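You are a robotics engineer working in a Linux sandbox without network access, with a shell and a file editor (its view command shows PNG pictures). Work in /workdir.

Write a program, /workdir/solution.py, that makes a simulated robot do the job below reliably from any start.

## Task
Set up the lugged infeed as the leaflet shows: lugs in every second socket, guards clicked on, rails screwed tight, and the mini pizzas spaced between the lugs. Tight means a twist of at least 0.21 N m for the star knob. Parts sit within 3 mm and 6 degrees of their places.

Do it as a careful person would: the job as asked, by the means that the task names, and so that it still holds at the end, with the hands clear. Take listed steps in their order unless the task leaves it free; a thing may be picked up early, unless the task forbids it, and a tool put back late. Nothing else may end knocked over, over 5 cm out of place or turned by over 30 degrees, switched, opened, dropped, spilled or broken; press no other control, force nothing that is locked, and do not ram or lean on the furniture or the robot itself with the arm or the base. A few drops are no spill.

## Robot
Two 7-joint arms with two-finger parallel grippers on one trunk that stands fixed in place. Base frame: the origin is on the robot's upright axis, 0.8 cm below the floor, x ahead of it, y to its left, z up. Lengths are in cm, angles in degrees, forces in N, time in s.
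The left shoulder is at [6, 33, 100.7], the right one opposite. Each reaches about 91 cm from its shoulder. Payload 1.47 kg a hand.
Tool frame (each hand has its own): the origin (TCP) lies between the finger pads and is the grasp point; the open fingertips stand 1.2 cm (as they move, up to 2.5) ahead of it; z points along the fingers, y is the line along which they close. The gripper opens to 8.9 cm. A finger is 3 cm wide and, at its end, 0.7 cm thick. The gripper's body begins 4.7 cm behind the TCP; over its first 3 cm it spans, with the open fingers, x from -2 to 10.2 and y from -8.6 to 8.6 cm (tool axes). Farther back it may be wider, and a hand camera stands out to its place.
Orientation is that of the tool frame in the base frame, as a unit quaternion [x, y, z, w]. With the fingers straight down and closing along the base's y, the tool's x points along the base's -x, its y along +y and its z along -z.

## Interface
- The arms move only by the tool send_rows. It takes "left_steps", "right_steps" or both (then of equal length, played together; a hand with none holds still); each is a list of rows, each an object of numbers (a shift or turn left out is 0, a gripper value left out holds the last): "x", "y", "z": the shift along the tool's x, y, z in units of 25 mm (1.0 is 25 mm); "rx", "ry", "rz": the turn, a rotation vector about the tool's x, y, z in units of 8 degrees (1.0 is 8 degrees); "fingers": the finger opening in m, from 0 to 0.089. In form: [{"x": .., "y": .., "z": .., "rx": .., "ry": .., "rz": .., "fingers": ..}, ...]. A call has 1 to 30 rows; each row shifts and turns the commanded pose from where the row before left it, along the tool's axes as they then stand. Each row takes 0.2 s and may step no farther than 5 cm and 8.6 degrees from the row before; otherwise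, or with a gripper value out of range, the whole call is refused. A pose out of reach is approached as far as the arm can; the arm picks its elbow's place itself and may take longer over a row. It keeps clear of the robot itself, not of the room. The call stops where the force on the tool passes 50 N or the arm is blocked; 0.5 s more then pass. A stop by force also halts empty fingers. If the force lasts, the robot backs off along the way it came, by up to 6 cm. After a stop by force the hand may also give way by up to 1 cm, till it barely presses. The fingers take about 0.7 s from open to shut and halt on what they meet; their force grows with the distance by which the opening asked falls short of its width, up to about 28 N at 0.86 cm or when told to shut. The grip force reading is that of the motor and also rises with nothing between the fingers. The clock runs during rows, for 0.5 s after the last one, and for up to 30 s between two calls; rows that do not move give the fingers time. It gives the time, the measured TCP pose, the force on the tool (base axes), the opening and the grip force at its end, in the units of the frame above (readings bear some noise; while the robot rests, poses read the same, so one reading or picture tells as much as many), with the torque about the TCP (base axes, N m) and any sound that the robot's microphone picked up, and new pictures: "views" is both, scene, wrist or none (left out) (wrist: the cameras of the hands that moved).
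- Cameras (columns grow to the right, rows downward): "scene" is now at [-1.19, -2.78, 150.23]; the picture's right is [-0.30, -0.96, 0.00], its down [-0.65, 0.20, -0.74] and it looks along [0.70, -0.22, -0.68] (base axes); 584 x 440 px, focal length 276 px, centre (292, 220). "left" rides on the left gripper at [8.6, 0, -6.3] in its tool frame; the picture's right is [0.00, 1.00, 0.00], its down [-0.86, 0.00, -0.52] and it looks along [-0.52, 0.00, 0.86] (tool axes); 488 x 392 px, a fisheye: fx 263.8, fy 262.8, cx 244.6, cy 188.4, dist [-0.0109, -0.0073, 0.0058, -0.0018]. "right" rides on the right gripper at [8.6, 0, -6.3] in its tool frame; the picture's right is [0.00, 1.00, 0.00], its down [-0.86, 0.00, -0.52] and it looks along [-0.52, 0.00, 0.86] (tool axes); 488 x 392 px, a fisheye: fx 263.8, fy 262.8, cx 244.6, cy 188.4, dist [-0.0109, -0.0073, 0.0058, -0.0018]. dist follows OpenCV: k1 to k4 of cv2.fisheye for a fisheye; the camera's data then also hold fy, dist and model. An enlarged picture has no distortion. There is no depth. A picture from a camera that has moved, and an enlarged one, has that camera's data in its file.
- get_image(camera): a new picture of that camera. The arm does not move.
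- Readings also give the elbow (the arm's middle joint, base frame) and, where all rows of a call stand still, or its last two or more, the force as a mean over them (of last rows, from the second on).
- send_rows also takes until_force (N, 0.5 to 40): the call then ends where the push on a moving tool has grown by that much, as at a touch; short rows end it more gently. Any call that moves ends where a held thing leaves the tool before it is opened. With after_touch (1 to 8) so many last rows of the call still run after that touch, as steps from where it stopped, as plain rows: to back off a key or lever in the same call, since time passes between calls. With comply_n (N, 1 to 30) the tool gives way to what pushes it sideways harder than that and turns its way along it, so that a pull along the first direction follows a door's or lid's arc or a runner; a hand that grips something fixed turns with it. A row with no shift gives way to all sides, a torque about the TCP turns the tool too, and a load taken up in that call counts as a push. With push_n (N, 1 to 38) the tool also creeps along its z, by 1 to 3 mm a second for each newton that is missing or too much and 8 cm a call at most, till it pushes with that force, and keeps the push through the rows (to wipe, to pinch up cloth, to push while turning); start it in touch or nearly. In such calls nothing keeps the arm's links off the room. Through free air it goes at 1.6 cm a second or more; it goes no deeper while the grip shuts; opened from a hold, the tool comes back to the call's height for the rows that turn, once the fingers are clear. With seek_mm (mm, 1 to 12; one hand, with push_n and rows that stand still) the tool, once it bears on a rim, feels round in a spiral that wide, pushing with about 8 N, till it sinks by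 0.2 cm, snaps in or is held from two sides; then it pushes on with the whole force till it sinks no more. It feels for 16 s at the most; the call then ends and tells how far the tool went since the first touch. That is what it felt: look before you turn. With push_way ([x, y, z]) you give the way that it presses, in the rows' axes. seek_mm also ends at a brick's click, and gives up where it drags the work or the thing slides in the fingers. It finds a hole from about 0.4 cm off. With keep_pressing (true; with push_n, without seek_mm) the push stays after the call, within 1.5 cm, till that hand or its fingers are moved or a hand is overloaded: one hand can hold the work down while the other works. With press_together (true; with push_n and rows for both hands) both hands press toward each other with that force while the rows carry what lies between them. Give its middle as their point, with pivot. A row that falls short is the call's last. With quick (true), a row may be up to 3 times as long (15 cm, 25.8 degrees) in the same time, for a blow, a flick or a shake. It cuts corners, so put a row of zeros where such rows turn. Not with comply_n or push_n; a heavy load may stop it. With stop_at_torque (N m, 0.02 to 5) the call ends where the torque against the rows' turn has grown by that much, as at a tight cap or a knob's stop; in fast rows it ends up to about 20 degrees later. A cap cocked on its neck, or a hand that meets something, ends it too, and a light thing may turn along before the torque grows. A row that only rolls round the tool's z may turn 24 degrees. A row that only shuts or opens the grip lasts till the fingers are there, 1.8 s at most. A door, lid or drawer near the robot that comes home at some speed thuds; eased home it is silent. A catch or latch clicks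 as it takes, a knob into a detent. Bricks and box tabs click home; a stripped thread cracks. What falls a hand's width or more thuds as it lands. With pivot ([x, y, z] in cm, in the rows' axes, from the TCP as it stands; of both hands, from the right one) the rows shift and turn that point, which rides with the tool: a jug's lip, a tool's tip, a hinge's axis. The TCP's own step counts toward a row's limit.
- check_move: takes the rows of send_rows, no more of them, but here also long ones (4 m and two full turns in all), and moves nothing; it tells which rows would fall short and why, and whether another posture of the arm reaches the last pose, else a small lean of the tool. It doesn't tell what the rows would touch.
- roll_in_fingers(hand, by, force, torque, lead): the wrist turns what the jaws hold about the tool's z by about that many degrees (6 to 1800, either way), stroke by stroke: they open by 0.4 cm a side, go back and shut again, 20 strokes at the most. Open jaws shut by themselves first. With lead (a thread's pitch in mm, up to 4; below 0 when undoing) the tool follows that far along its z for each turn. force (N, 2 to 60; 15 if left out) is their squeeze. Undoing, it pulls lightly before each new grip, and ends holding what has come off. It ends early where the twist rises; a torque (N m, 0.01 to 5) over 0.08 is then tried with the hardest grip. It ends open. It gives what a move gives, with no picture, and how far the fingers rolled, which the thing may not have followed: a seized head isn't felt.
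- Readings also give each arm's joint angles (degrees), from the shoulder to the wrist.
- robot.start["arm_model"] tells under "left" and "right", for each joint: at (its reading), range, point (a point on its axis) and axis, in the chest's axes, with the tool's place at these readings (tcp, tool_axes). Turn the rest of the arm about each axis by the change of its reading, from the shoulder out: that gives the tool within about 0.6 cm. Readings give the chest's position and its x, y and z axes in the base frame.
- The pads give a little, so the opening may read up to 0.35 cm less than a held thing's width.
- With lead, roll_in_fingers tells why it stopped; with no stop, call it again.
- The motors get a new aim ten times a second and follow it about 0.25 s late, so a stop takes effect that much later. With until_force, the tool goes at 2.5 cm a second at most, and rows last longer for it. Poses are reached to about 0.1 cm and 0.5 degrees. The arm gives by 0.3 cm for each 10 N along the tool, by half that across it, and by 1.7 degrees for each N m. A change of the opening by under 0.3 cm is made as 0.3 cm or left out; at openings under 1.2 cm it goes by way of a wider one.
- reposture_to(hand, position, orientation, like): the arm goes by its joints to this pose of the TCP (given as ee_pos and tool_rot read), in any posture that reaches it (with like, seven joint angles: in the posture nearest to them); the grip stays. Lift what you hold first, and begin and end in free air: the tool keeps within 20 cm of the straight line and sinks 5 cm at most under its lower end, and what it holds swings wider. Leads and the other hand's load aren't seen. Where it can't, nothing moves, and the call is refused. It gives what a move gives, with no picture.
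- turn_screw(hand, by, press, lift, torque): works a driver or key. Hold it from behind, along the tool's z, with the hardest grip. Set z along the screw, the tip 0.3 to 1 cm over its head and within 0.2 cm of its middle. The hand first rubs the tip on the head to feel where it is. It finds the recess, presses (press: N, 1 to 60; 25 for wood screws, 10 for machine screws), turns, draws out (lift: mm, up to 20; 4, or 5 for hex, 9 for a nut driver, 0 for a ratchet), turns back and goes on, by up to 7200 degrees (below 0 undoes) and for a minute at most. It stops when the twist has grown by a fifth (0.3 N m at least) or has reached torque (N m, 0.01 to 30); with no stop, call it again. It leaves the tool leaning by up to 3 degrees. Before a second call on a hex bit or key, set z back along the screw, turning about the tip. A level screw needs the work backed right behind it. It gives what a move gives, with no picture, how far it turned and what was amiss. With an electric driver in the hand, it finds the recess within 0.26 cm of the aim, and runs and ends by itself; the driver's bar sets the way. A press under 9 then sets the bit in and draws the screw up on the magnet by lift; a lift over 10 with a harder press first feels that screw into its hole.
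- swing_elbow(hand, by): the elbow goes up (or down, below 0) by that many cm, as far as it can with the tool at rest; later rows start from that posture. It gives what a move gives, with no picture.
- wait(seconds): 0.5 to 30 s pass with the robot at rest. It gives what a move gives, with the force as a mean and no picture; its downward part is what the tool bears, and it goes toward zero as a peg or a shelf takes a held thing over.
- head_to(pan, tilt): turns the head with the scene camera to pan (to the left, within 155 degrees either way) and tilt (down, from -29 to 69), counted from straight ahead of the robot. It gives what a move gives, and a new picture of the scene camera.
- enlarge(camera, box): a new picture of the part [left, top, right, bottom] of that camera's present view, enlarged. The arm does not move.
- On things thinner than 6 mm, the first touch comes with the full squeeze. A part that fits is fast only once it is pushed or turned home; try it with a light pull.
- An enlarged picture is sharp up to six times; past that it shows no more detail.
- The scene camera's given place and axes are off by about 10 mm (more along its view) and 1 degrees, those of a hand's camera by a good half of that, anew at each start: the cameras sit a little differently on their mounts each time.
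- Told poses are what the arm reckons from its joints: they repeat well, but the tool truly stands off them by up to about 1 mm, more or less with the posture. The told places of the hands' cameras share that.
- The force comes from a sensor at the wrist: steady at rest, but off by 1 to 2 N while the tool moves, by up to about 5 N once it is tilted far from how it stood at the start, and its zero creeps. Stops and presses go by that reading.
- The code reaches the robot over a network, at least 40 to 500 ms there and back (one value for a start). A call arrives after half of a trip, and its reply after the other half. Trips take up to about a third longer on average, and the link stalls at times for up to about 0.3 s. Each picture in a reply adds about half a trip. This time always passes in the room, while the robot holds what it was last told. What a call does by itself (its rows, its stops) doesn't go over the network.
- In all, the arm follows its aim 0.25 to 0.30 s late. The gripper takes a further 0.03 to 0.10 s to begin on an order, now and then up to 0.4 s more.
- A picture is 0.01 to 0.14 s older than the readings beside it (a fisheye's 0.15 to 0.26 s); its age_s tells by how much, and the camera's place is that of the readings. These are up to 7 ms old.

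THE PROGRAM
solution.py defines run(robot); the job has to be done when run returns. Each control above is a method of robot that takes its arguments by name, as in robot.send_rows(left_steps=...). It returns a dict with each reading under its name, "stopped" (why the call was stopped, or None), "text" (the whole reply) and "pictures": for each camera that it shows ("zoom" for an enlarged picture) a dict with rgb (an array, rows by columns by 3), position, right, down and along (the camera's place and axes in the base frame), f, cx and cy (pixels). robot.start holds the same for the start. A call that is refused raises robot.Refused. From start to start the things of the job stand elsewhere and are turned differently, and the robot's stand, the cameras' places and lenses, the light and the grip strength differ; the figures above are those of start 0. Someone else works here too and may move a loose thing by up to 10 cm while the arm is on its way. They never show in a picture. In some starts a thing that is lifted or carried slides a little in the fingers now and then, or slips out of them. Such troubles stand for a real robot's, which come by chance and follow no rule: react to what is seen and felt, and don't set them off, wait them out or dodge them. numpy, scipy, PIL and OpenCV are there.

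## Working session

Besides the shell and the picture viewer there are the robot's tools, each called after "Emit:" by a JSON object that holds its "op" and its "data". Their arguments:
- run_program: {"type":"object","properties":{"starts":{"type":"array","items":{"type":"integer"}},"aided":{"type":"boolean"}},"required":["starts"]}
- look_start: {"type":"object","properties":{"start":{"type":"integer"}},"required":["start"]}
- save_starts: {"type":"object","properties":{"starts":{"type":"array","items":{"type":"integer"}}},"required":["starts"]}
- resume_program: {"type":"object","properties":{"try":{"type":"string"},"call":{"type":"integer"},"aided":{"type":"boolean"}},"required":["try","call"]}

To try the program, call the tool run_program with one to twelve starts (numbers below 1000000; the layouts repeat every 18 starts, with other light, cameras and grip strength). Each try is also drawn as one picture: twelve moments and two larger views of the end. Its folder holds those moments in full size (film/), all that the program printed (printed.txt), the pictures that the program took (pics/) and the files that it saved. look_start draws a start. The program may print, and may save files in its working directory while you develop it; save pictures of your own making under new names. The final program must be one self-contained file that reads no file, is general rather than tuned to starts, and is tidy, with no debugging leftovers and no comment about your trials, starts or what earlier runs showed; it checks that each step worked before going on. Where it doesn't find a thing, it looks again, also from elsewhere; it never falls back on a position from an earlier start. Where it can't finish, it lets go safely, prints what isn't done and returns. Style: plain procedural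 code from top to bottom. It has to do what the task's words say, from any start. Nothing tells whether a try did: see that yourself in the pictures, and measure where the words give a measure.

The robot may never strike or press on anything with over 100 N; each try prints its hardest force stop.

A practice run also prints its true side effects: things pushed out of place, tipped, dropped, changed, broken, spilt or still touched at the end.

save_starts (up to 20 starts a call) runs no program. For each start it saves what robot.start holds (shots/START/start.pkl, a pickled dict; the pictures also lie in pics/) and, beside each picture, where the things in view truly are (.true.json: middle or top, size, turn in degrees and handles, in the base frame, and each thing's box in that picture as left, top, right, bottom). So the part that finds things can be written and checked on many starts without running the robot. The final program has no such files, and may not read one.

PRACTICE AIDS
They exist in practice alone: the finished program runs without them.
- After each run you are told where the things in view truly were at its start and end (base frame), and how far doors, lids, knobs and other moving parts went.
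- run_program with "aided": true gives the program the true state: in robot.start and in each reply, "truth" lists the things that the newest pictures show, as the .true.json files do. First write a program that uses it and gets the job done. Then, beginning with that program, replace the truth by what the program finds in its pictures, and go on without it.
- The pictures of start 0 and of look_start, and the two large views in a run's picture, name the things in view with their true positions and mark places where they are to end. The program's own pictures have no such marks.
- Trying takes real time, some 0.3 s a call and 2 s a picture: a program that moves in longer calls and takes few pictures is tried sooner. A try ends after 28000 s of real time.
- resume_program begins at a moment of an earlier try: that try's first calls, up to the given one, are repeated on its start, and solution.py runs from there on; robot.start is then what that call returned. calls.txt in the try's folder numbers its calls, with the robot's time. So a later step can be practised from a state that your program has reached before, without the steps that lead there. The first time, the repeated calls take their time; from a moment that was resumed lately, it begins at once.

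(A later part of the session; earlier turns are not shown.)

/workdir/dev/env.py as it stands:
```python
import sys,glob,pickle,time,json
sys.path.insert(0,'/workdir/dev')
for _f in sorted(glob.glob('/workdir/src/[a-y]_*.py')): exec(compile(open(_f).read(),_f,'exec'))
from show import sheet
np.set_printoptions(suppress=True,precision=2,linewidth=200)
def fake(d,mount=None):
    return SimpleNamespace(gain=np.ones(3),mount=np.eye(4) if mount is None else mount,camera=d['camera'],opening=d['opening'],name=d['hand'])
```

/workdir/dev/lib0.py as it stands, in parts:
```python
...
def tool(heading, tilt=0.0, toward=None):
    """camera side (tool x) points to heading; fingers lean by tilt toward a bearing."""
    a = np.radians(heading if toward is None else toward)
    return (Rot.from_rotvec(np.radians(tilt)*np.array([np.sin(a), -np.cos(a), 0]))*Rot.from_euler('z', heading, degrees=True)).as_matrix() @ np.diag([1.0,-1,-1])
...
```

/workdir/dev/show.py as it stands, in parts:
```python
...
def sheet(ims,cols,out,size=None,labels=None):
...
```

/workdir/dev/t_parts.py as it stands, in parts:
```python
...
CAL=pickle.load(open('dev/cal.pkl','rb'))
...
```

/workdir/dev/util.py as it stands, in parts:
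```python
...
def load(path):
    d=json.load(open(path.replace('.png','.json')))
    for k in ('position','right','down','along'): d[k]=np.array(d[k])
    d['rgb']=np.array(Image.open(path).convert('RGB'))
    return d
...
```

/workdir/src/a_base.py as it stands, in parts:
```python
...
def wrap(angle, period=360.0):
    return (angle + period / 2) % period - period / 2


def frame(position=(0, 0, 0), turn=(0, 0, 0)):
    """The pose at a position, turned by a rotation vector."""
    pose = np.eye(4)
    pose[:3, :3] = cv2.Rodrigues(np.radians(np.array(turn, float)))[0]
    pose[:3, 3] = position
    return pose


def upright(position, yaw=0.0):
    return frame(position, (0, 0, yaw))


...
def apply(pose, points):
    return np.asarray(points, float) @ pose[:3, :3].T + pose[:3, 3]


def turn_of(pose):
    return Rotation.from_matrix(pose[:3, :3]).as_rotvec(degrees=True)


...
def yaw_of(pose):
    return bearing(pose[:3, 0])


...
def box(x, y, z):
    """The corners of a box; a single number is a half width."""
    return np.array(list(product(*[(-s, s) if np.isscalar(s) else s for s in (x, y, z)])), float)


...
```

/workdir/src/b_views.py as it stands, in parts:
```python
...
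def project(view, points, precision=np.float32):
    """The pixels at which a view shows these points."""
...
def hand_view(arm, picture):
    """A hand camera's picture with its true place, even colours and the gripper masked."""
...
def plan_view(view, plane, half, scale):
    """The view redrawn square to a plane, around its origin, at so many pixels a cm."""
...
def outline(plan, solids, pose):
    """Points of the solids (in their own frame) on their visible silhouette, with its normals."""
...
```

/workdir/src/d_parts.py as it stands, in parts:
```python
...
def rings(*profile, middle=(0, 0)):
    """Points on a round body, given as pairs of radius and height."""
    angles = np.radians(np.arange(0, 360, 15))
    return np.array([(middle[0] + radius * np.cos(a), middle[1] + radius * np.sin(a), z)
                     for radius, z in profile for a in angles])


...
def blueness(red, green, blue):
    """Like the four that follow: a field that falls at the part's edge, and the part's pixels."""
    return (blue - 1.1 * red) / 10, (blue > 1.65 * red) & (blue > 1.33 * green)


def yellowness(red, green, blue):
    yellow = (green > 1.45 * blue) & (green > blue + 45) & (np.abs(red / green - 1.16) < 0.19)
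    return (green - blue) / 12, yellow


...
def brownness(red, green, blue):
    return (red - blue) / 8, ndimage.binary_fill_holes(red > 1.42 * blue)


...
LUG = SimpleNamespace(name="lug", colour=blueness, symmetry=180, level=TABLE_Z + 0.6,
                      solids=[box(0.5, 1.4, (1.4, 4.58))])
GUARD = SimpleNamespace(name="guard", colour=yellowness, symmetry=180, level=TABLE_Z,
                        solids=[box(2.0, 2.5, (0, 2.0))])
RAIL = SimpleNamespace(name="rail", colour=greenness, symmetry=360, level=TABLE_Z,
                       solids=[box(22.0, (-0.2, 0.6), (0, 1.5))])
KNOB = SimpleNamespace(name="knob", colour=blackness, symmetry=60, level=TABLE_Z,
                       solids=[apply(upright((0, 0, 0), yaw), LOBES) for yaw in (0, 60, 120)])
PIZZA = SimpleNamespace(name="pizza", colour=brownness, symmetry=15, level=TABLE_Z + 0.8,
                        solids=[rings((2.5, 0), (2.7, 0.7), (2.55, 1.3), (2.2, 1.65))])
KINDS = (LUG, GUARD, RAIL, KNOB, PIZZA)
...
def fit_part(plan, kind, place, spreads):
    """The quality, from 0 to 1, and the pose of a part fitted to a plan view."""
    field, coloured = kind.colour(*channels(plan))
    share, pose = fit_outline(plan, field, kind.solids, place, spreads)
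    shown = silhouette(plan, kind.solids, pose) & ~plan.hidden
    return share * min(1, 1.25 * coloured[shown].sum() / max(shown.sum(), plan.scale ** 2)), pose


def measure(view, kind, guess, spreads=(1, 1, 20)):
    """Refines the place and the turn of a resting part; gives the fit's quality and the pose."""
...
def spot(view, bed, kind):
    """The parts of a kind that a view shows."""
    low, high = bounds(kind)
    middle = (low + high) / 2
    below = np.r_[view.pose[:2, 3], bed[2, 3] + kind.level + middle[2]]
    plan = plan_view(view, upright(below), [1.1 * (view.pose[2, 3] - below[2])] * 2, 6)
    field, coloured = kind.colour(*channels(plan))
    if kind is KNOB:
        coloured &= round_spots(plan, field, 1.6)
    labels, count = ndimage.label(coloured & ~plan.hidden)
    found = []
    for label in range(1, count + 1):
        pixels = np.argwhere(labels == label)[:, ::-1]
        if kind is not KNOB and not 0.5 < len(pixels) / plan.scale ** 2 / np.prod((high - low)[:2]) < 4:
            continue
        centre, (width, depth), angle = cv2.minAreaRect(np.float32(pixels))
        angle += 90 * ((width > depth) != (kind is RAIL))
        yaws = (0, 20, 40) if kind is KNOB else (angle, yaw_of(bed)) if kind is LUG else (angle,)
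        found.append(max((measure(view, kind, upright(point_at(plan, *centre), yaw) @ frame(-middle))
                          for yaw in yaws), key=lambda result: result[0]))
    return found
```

View /tmp/m.png

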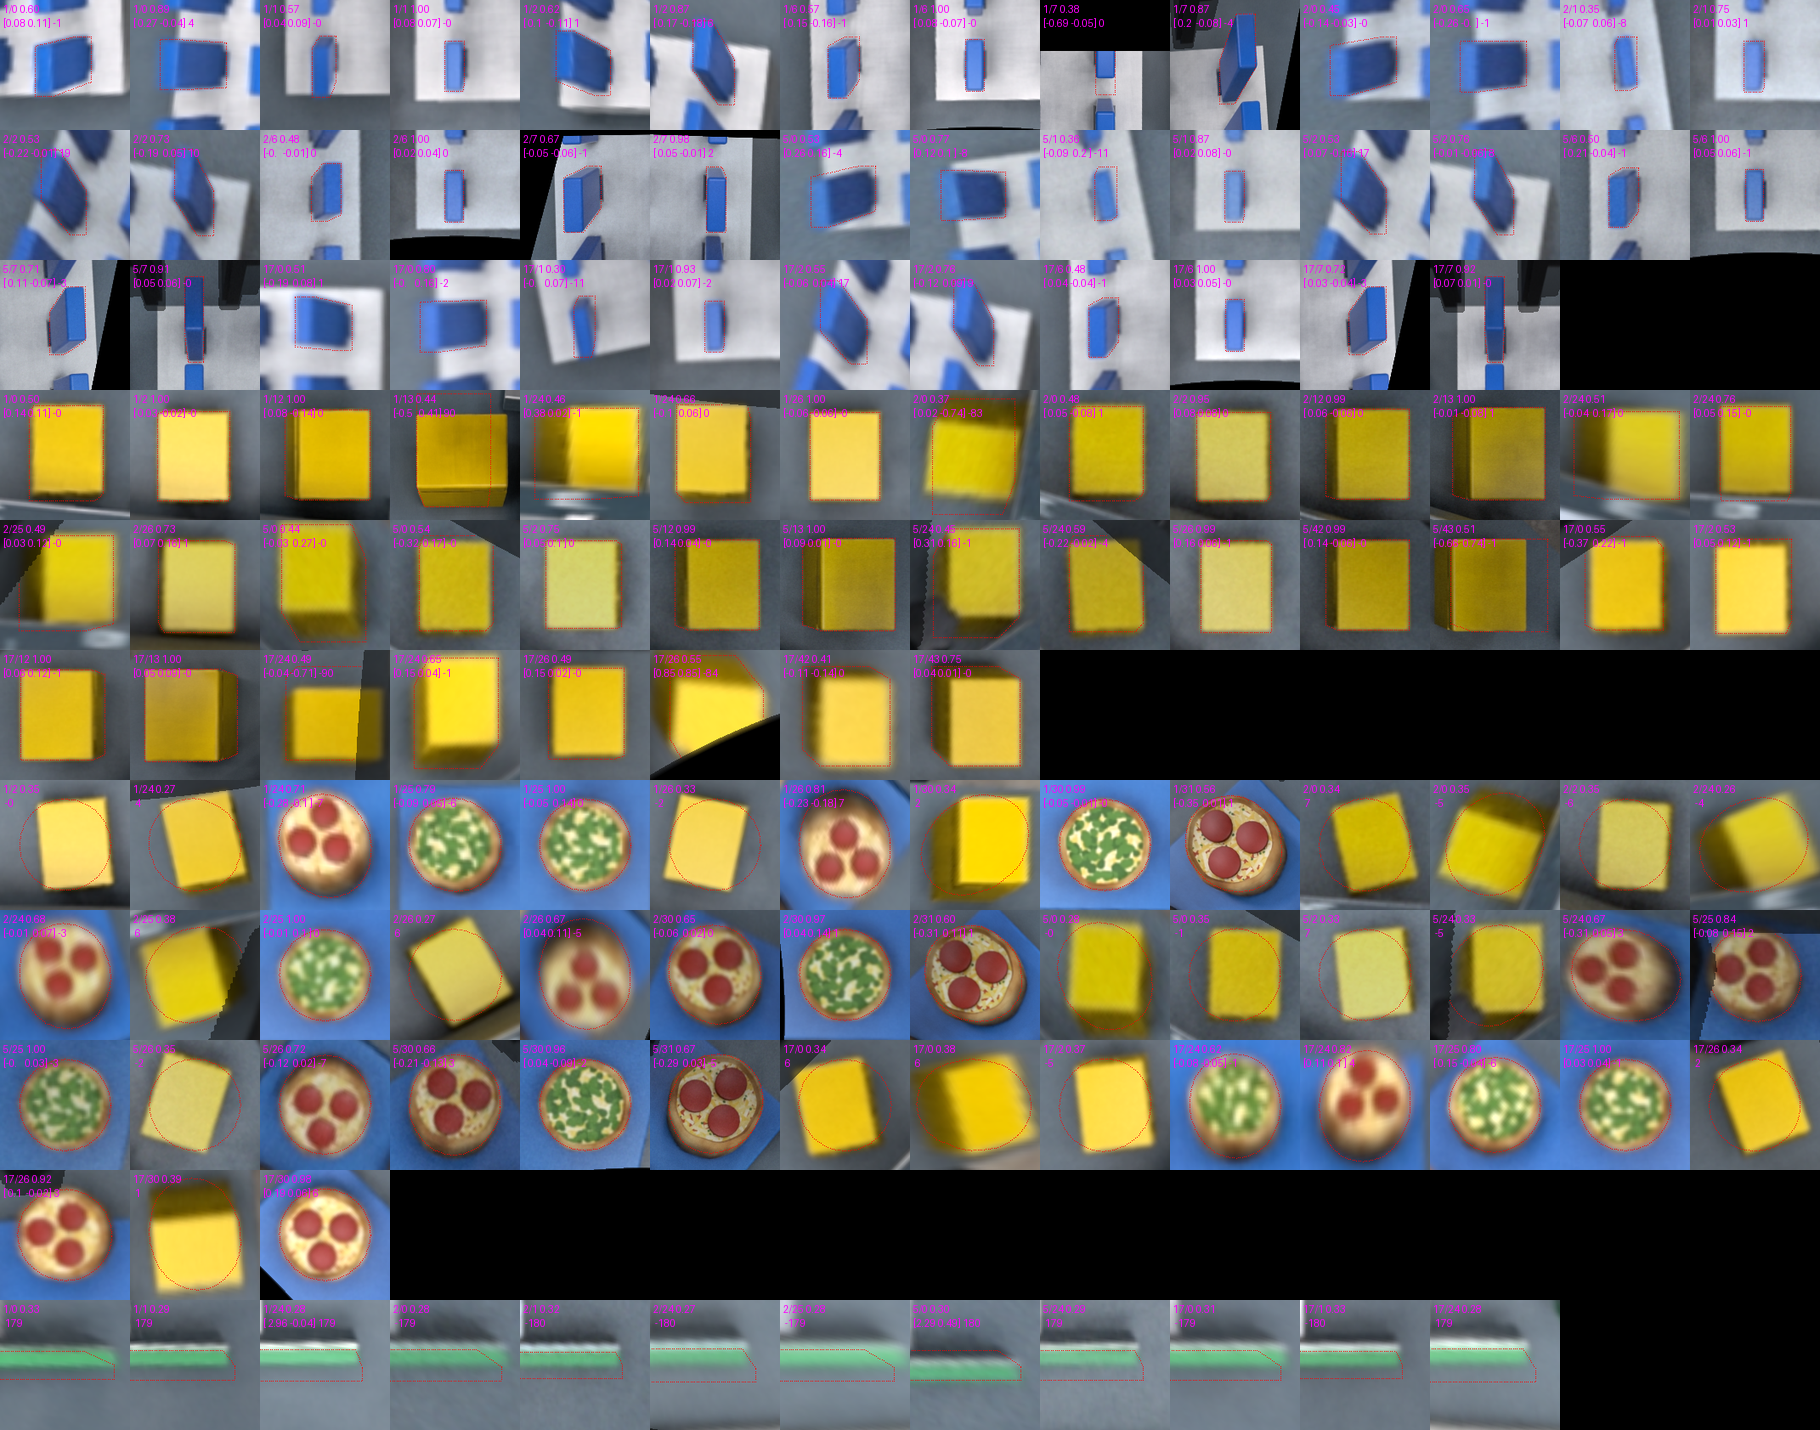

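```bash
cd /workdir && python3 - <<'E'
s=open('src/d_parts.py').read()
s=s.replace("return (blue - 1.1 * red) / 10,","return 10 * np.log((blue + 20) / (red + 20)),")
s=s.replace("(green > 1.45 * blue) & (green > blue + 45) & (np.abs(red / green - 1.16) < 0.19)","(green > 1.4 * blue) & (green > blue + 30) & (np.abs(red / green - 1.16) < 0.22)")
s=s.replace("return (green - blue) / 12,","return 12 * np.minimum(np.log((red + 10) / (blue + 10)), 1.0),")
s=s.replace("return (red - blue) / 8,","return 8 * np.log((red + 20) / (blue + 20)),")
i=s.index('LOBES ='); j=s.index('LUG =')
s=s[:i]+'''LOBES = np.concatenate([rings((0.67, 1.42), (0.75, 1.67), (0.75, 2.45), (0.58, 2.7), middle=(x, 0))
                        for x in (-0.9, 0.9)])
'''+s[j:]
s=s.replace("[box(0.5, 1.4, (1.4, 4.58))]","[np.r_[box(0.5, 1.3, (1.5, 4.48)), box(0.4, 1.4, (1.5, 4.48)),\n                                    box(0.4, 1.3, (1.4, 4.58))]]")
s=s.replace("rings((2.5, 0), (2.7, 0.7), (2.55, 1.3), (2.2, 1.65))","rings((2.62, 0), (2.7, 0.5), (2.7, 1.0), (2.56, 1.4), (2.1, 1.7))")
s=s.replace("box(22.0, (-0.2, 0.6), (0, 1.5))","box(22.0, (-0.2, 0.6), (1.5,))")
s=s.replace("else (angle, yaw_of(bed)) if kind is LUG else (angle,)","else (angle, yaw_of(bed)) if kind is LUG else (angle, angle + 90) if kind is GUARD else (angle,)")
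open('src/d_parts.py','w').write(s)
E
cat > dev/t_hover.py <<'E'
__name__='x'; exec(open('/workdir/dev/t_parts.py').read())
ims=[];lab=[]
for kind in (LUG,GUARD,KNOB,PIZZA):
  for s in (1,2,5,17):
    bed,D=pickle.load(open(f'runs/012_start{s}/data.pkl','rb'))
    for i,d in enumerate(D):
        if d['tag']!=kind.name+'1' or (s==17 and i>24): continue
        a=CAL[s,i//24*24]; a.opening=d['opening']
        t=min([t for t in d['truth'] if kind.name in t['name']],key=lambda t:norm(t['centre'][:2]-d['pose'][:2,3]),default=None)
        if t is None or norm(t['centre'][:2]-d['pose'][:2,3])>1: continue
        G=upright((t['centre'][0],t['centre'][1],a.bed[2,3]+kind.level),t['yaw']+30*(kind is KNOB)); out=''
        for j in (i-1,i):
            v=hand_view(a,D[j]['pic']); q,P=measure(v,kind,G@upright((.3,-.3,0),4)); out+=f' {q:.2f} {(P[:3,3]-G[:3,3])@d["pose"][:3,:2]} {wrap(yaw_of(P)-yaw_of(G)):.1f} |'
        e=D[i+2]
        if e['opening']>.5 and e['opening']<5.3:
            H=inv(D[i+1]['pose'])@P; H[1,3]=0; a.opening=e['opening']; v=hand_view(a,e['pic'])
            plan=plan_view(v,v.tool@frame((0,0,2),(180,0,0)),(5,4),24)
            q,F=fit_part(plan,kind,lambda c:v.tool@frame((c[0],c[3],c[1]+1),(0,c[2],0))@frame((0,0,-1))@H,(.1,.1,2,.05)); dd=inv(v.tool)@F
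            out+=f' held {q:.2f} {dd[:3,3]-H[:3,3]} {turn_of(dd@inv(H))[1]:.1f}'
            im=plan.rgb*1.4; im[plan.hidden]+=30
            for p in project(plan,apply(F,outline(plan,kind.solids,F)[0])): im[int(round(p[1])),int(round(p[0]))]=(255,0,0)
            ims.append(im); lab.append(s)
        print(kind.name,s,out)
sheet(ims,6,'/tmp/m.png',None,lab)
for s in (1,2,5,17):
    bed,D=pickle.load(open(f'runs/012_start{s}/data.pkl','rb'))
    for i in (1,2,25,26):
        a=CAL[s,i//24*24]; a.opening=D[i]['opening']; v=hand_view(a,D[i]['pic']); print(s,i,*[k.name[0]+str(np.sort([int(r[0]*100) for r in spot(v,a.bed,k) if r[0]>.3])) for k in KINDS],end=' | ')
    print()
E
python3 dev/t_hover.py
```

```text
lug 1  1.00 [ 0.09 -0.  ] 0.7 | 0.94 [ 0.11 -0.  ] 0.1 | held 1.00 [ 0.12 -0.04  0.15] 0.4
lug 2  0.99 [-0.03  0.02] 2.2 | 1.00 [-0.09  0.1 ] 0.9 | held 0.79 [0.3  0.06 0.13] 1.8
lug 5  0.98 [ 0.04 -0.12] -0.0 | 1.00 [-0.04 -0.06] -0.4 | held 0.77 [ 0.09 -0.03 -0.05] 0.7
lug 17  0.87 [ 0.03 -0.12] 0.4 | 1.00 [-0.05 -0.06] -0.0 | held 0.55 [ 0.11 -0.03  0.11] 0.5
guard 1  0.96 [ 0.08 -0.07] 0.1 | 0.99 [0.11 0.02] -0.0 |
guard 2  1.00 [ 0.03 -0.05] 0.6 | 1.00 [0.06 0.05] 0.6 |
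guard 5  0.99 [-0.   -0.14] -0.5 | 1.00 [ 0.03 -0.07] -0.1 | held 0.00 [0.18 0.   0.13] 1.4
guard 5  1.00 [ 0.09 -0.05] -0.8 | 1.00 [ 0.11 -0.03] -0.6 | held 1.00 [ 0.06  0.02 -0.1 ] 0.7
guard 17  1.00 [ 0.03 -0.11] -0.5 | 0.99 [ 0.05 -0.07] -0.5 | held 1.00 [ 0.11 -0.02 -0.07] 0.9
knob 1  0.97 [ 0.14 -0.05] -0.3 | 0.93 [ 0.12 -0.01] -0.2 |
knob 1  0.80 [ 0.08 -0.24] -0.9 | 0.88 [-0.09 -0.09] 0.6 |
knob 2  1.00 [0.   0.02] 0.6 | 0.98 [-0.02  0.08] 0.7 | held 0.98 [0.05 0.06 0.01] -0.5
knob 2  0.99 [ 0.13 -0.14] 0.2 | 0.97 [ 0.09 -0.1 ] 0.2 |
knob 5  0.88 [ 0.06 -0.07] -0.5 | 0.99 [ 0.02 -0.06] -0.4 |
knob 5  0.78 [0.06 0.03] -1.3 | 0.99 [-0.01  0.05] -0.0 |
knob 17  1.00 [-0.01 -0.04] 0.7 | 1.00 [-0.04 -0.02] 0.5 |
pizza 1  1.00 [-0.09  0.  ] 2.6 | 0.95 [-0.16  0.  ] 4.0 | held 0.95 [-0.37 -0.02  0.31] -5.2
pizza 2  0.99 [-0.02 -0.16] 2.8 | 0.95 [-0.12 -0.1 ] 3.5 | held 1.00 [-0.25 -0.01  0.13] -6.0
pizza 5  1.00 [-0.05 -0.06] 6.2 | 0.93 [-0.11 -0.03] 4.6 | held 1.00 [-0.26 -0.04  0.24] -3.7
1 1 l[57 60 67 73 75 92] g[] r[99] k[36 94 96] p[] | 1 2 l[59 60 63 74 80 86] g[55] r[] k[31] p[30] | 1 25 l[] g[] r[98] k[34 97] p[ 97  98  99  99 100] | 1 26 l[] g[52] r[] k[98] p[35 72 86 92 92 96] | 
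2 1 l[38 40 40 54 66 71] g[] r[96] k[ 71 100 100] p[] | 2 2 l[56 57 60 60 64 83] g[76] r[] k[94 98 98] p[] | 2 25 l[] g[44] r[90] k[] p[ 96  98  98 100] | 2 26 l[] g[72] r[] k[39 72 98] p[53 66 71 82 85] | 
5 1 l[39 42 52 67 71 82] g[] r[97] k[71] p[] | 5 2 l[56 62 64 65 66 82] g[76] r[] k[71] p[32] | 5 25 l[] g[] r[98] k[ 85 100] p[ 89  97 100 100] | 5 26 l[] g[71] r[] k[ 32  35  97 100] p[33 62 65 91 97] | 
17 1 l[30 34 36 62 68 71] g[63] r[93] k[ 60 100] p[] | 17 2 l[55 55 59 59 64 82] g[98] r[] k[38 98] p[32] | 17 25 l[] g[] r[85] k[ 31  31  76 100] p[82 92 92 99] | 17 26 l[] g[ 69 100] r[] k[30 98] p[35 39 82 85 90 90 95] | 
```

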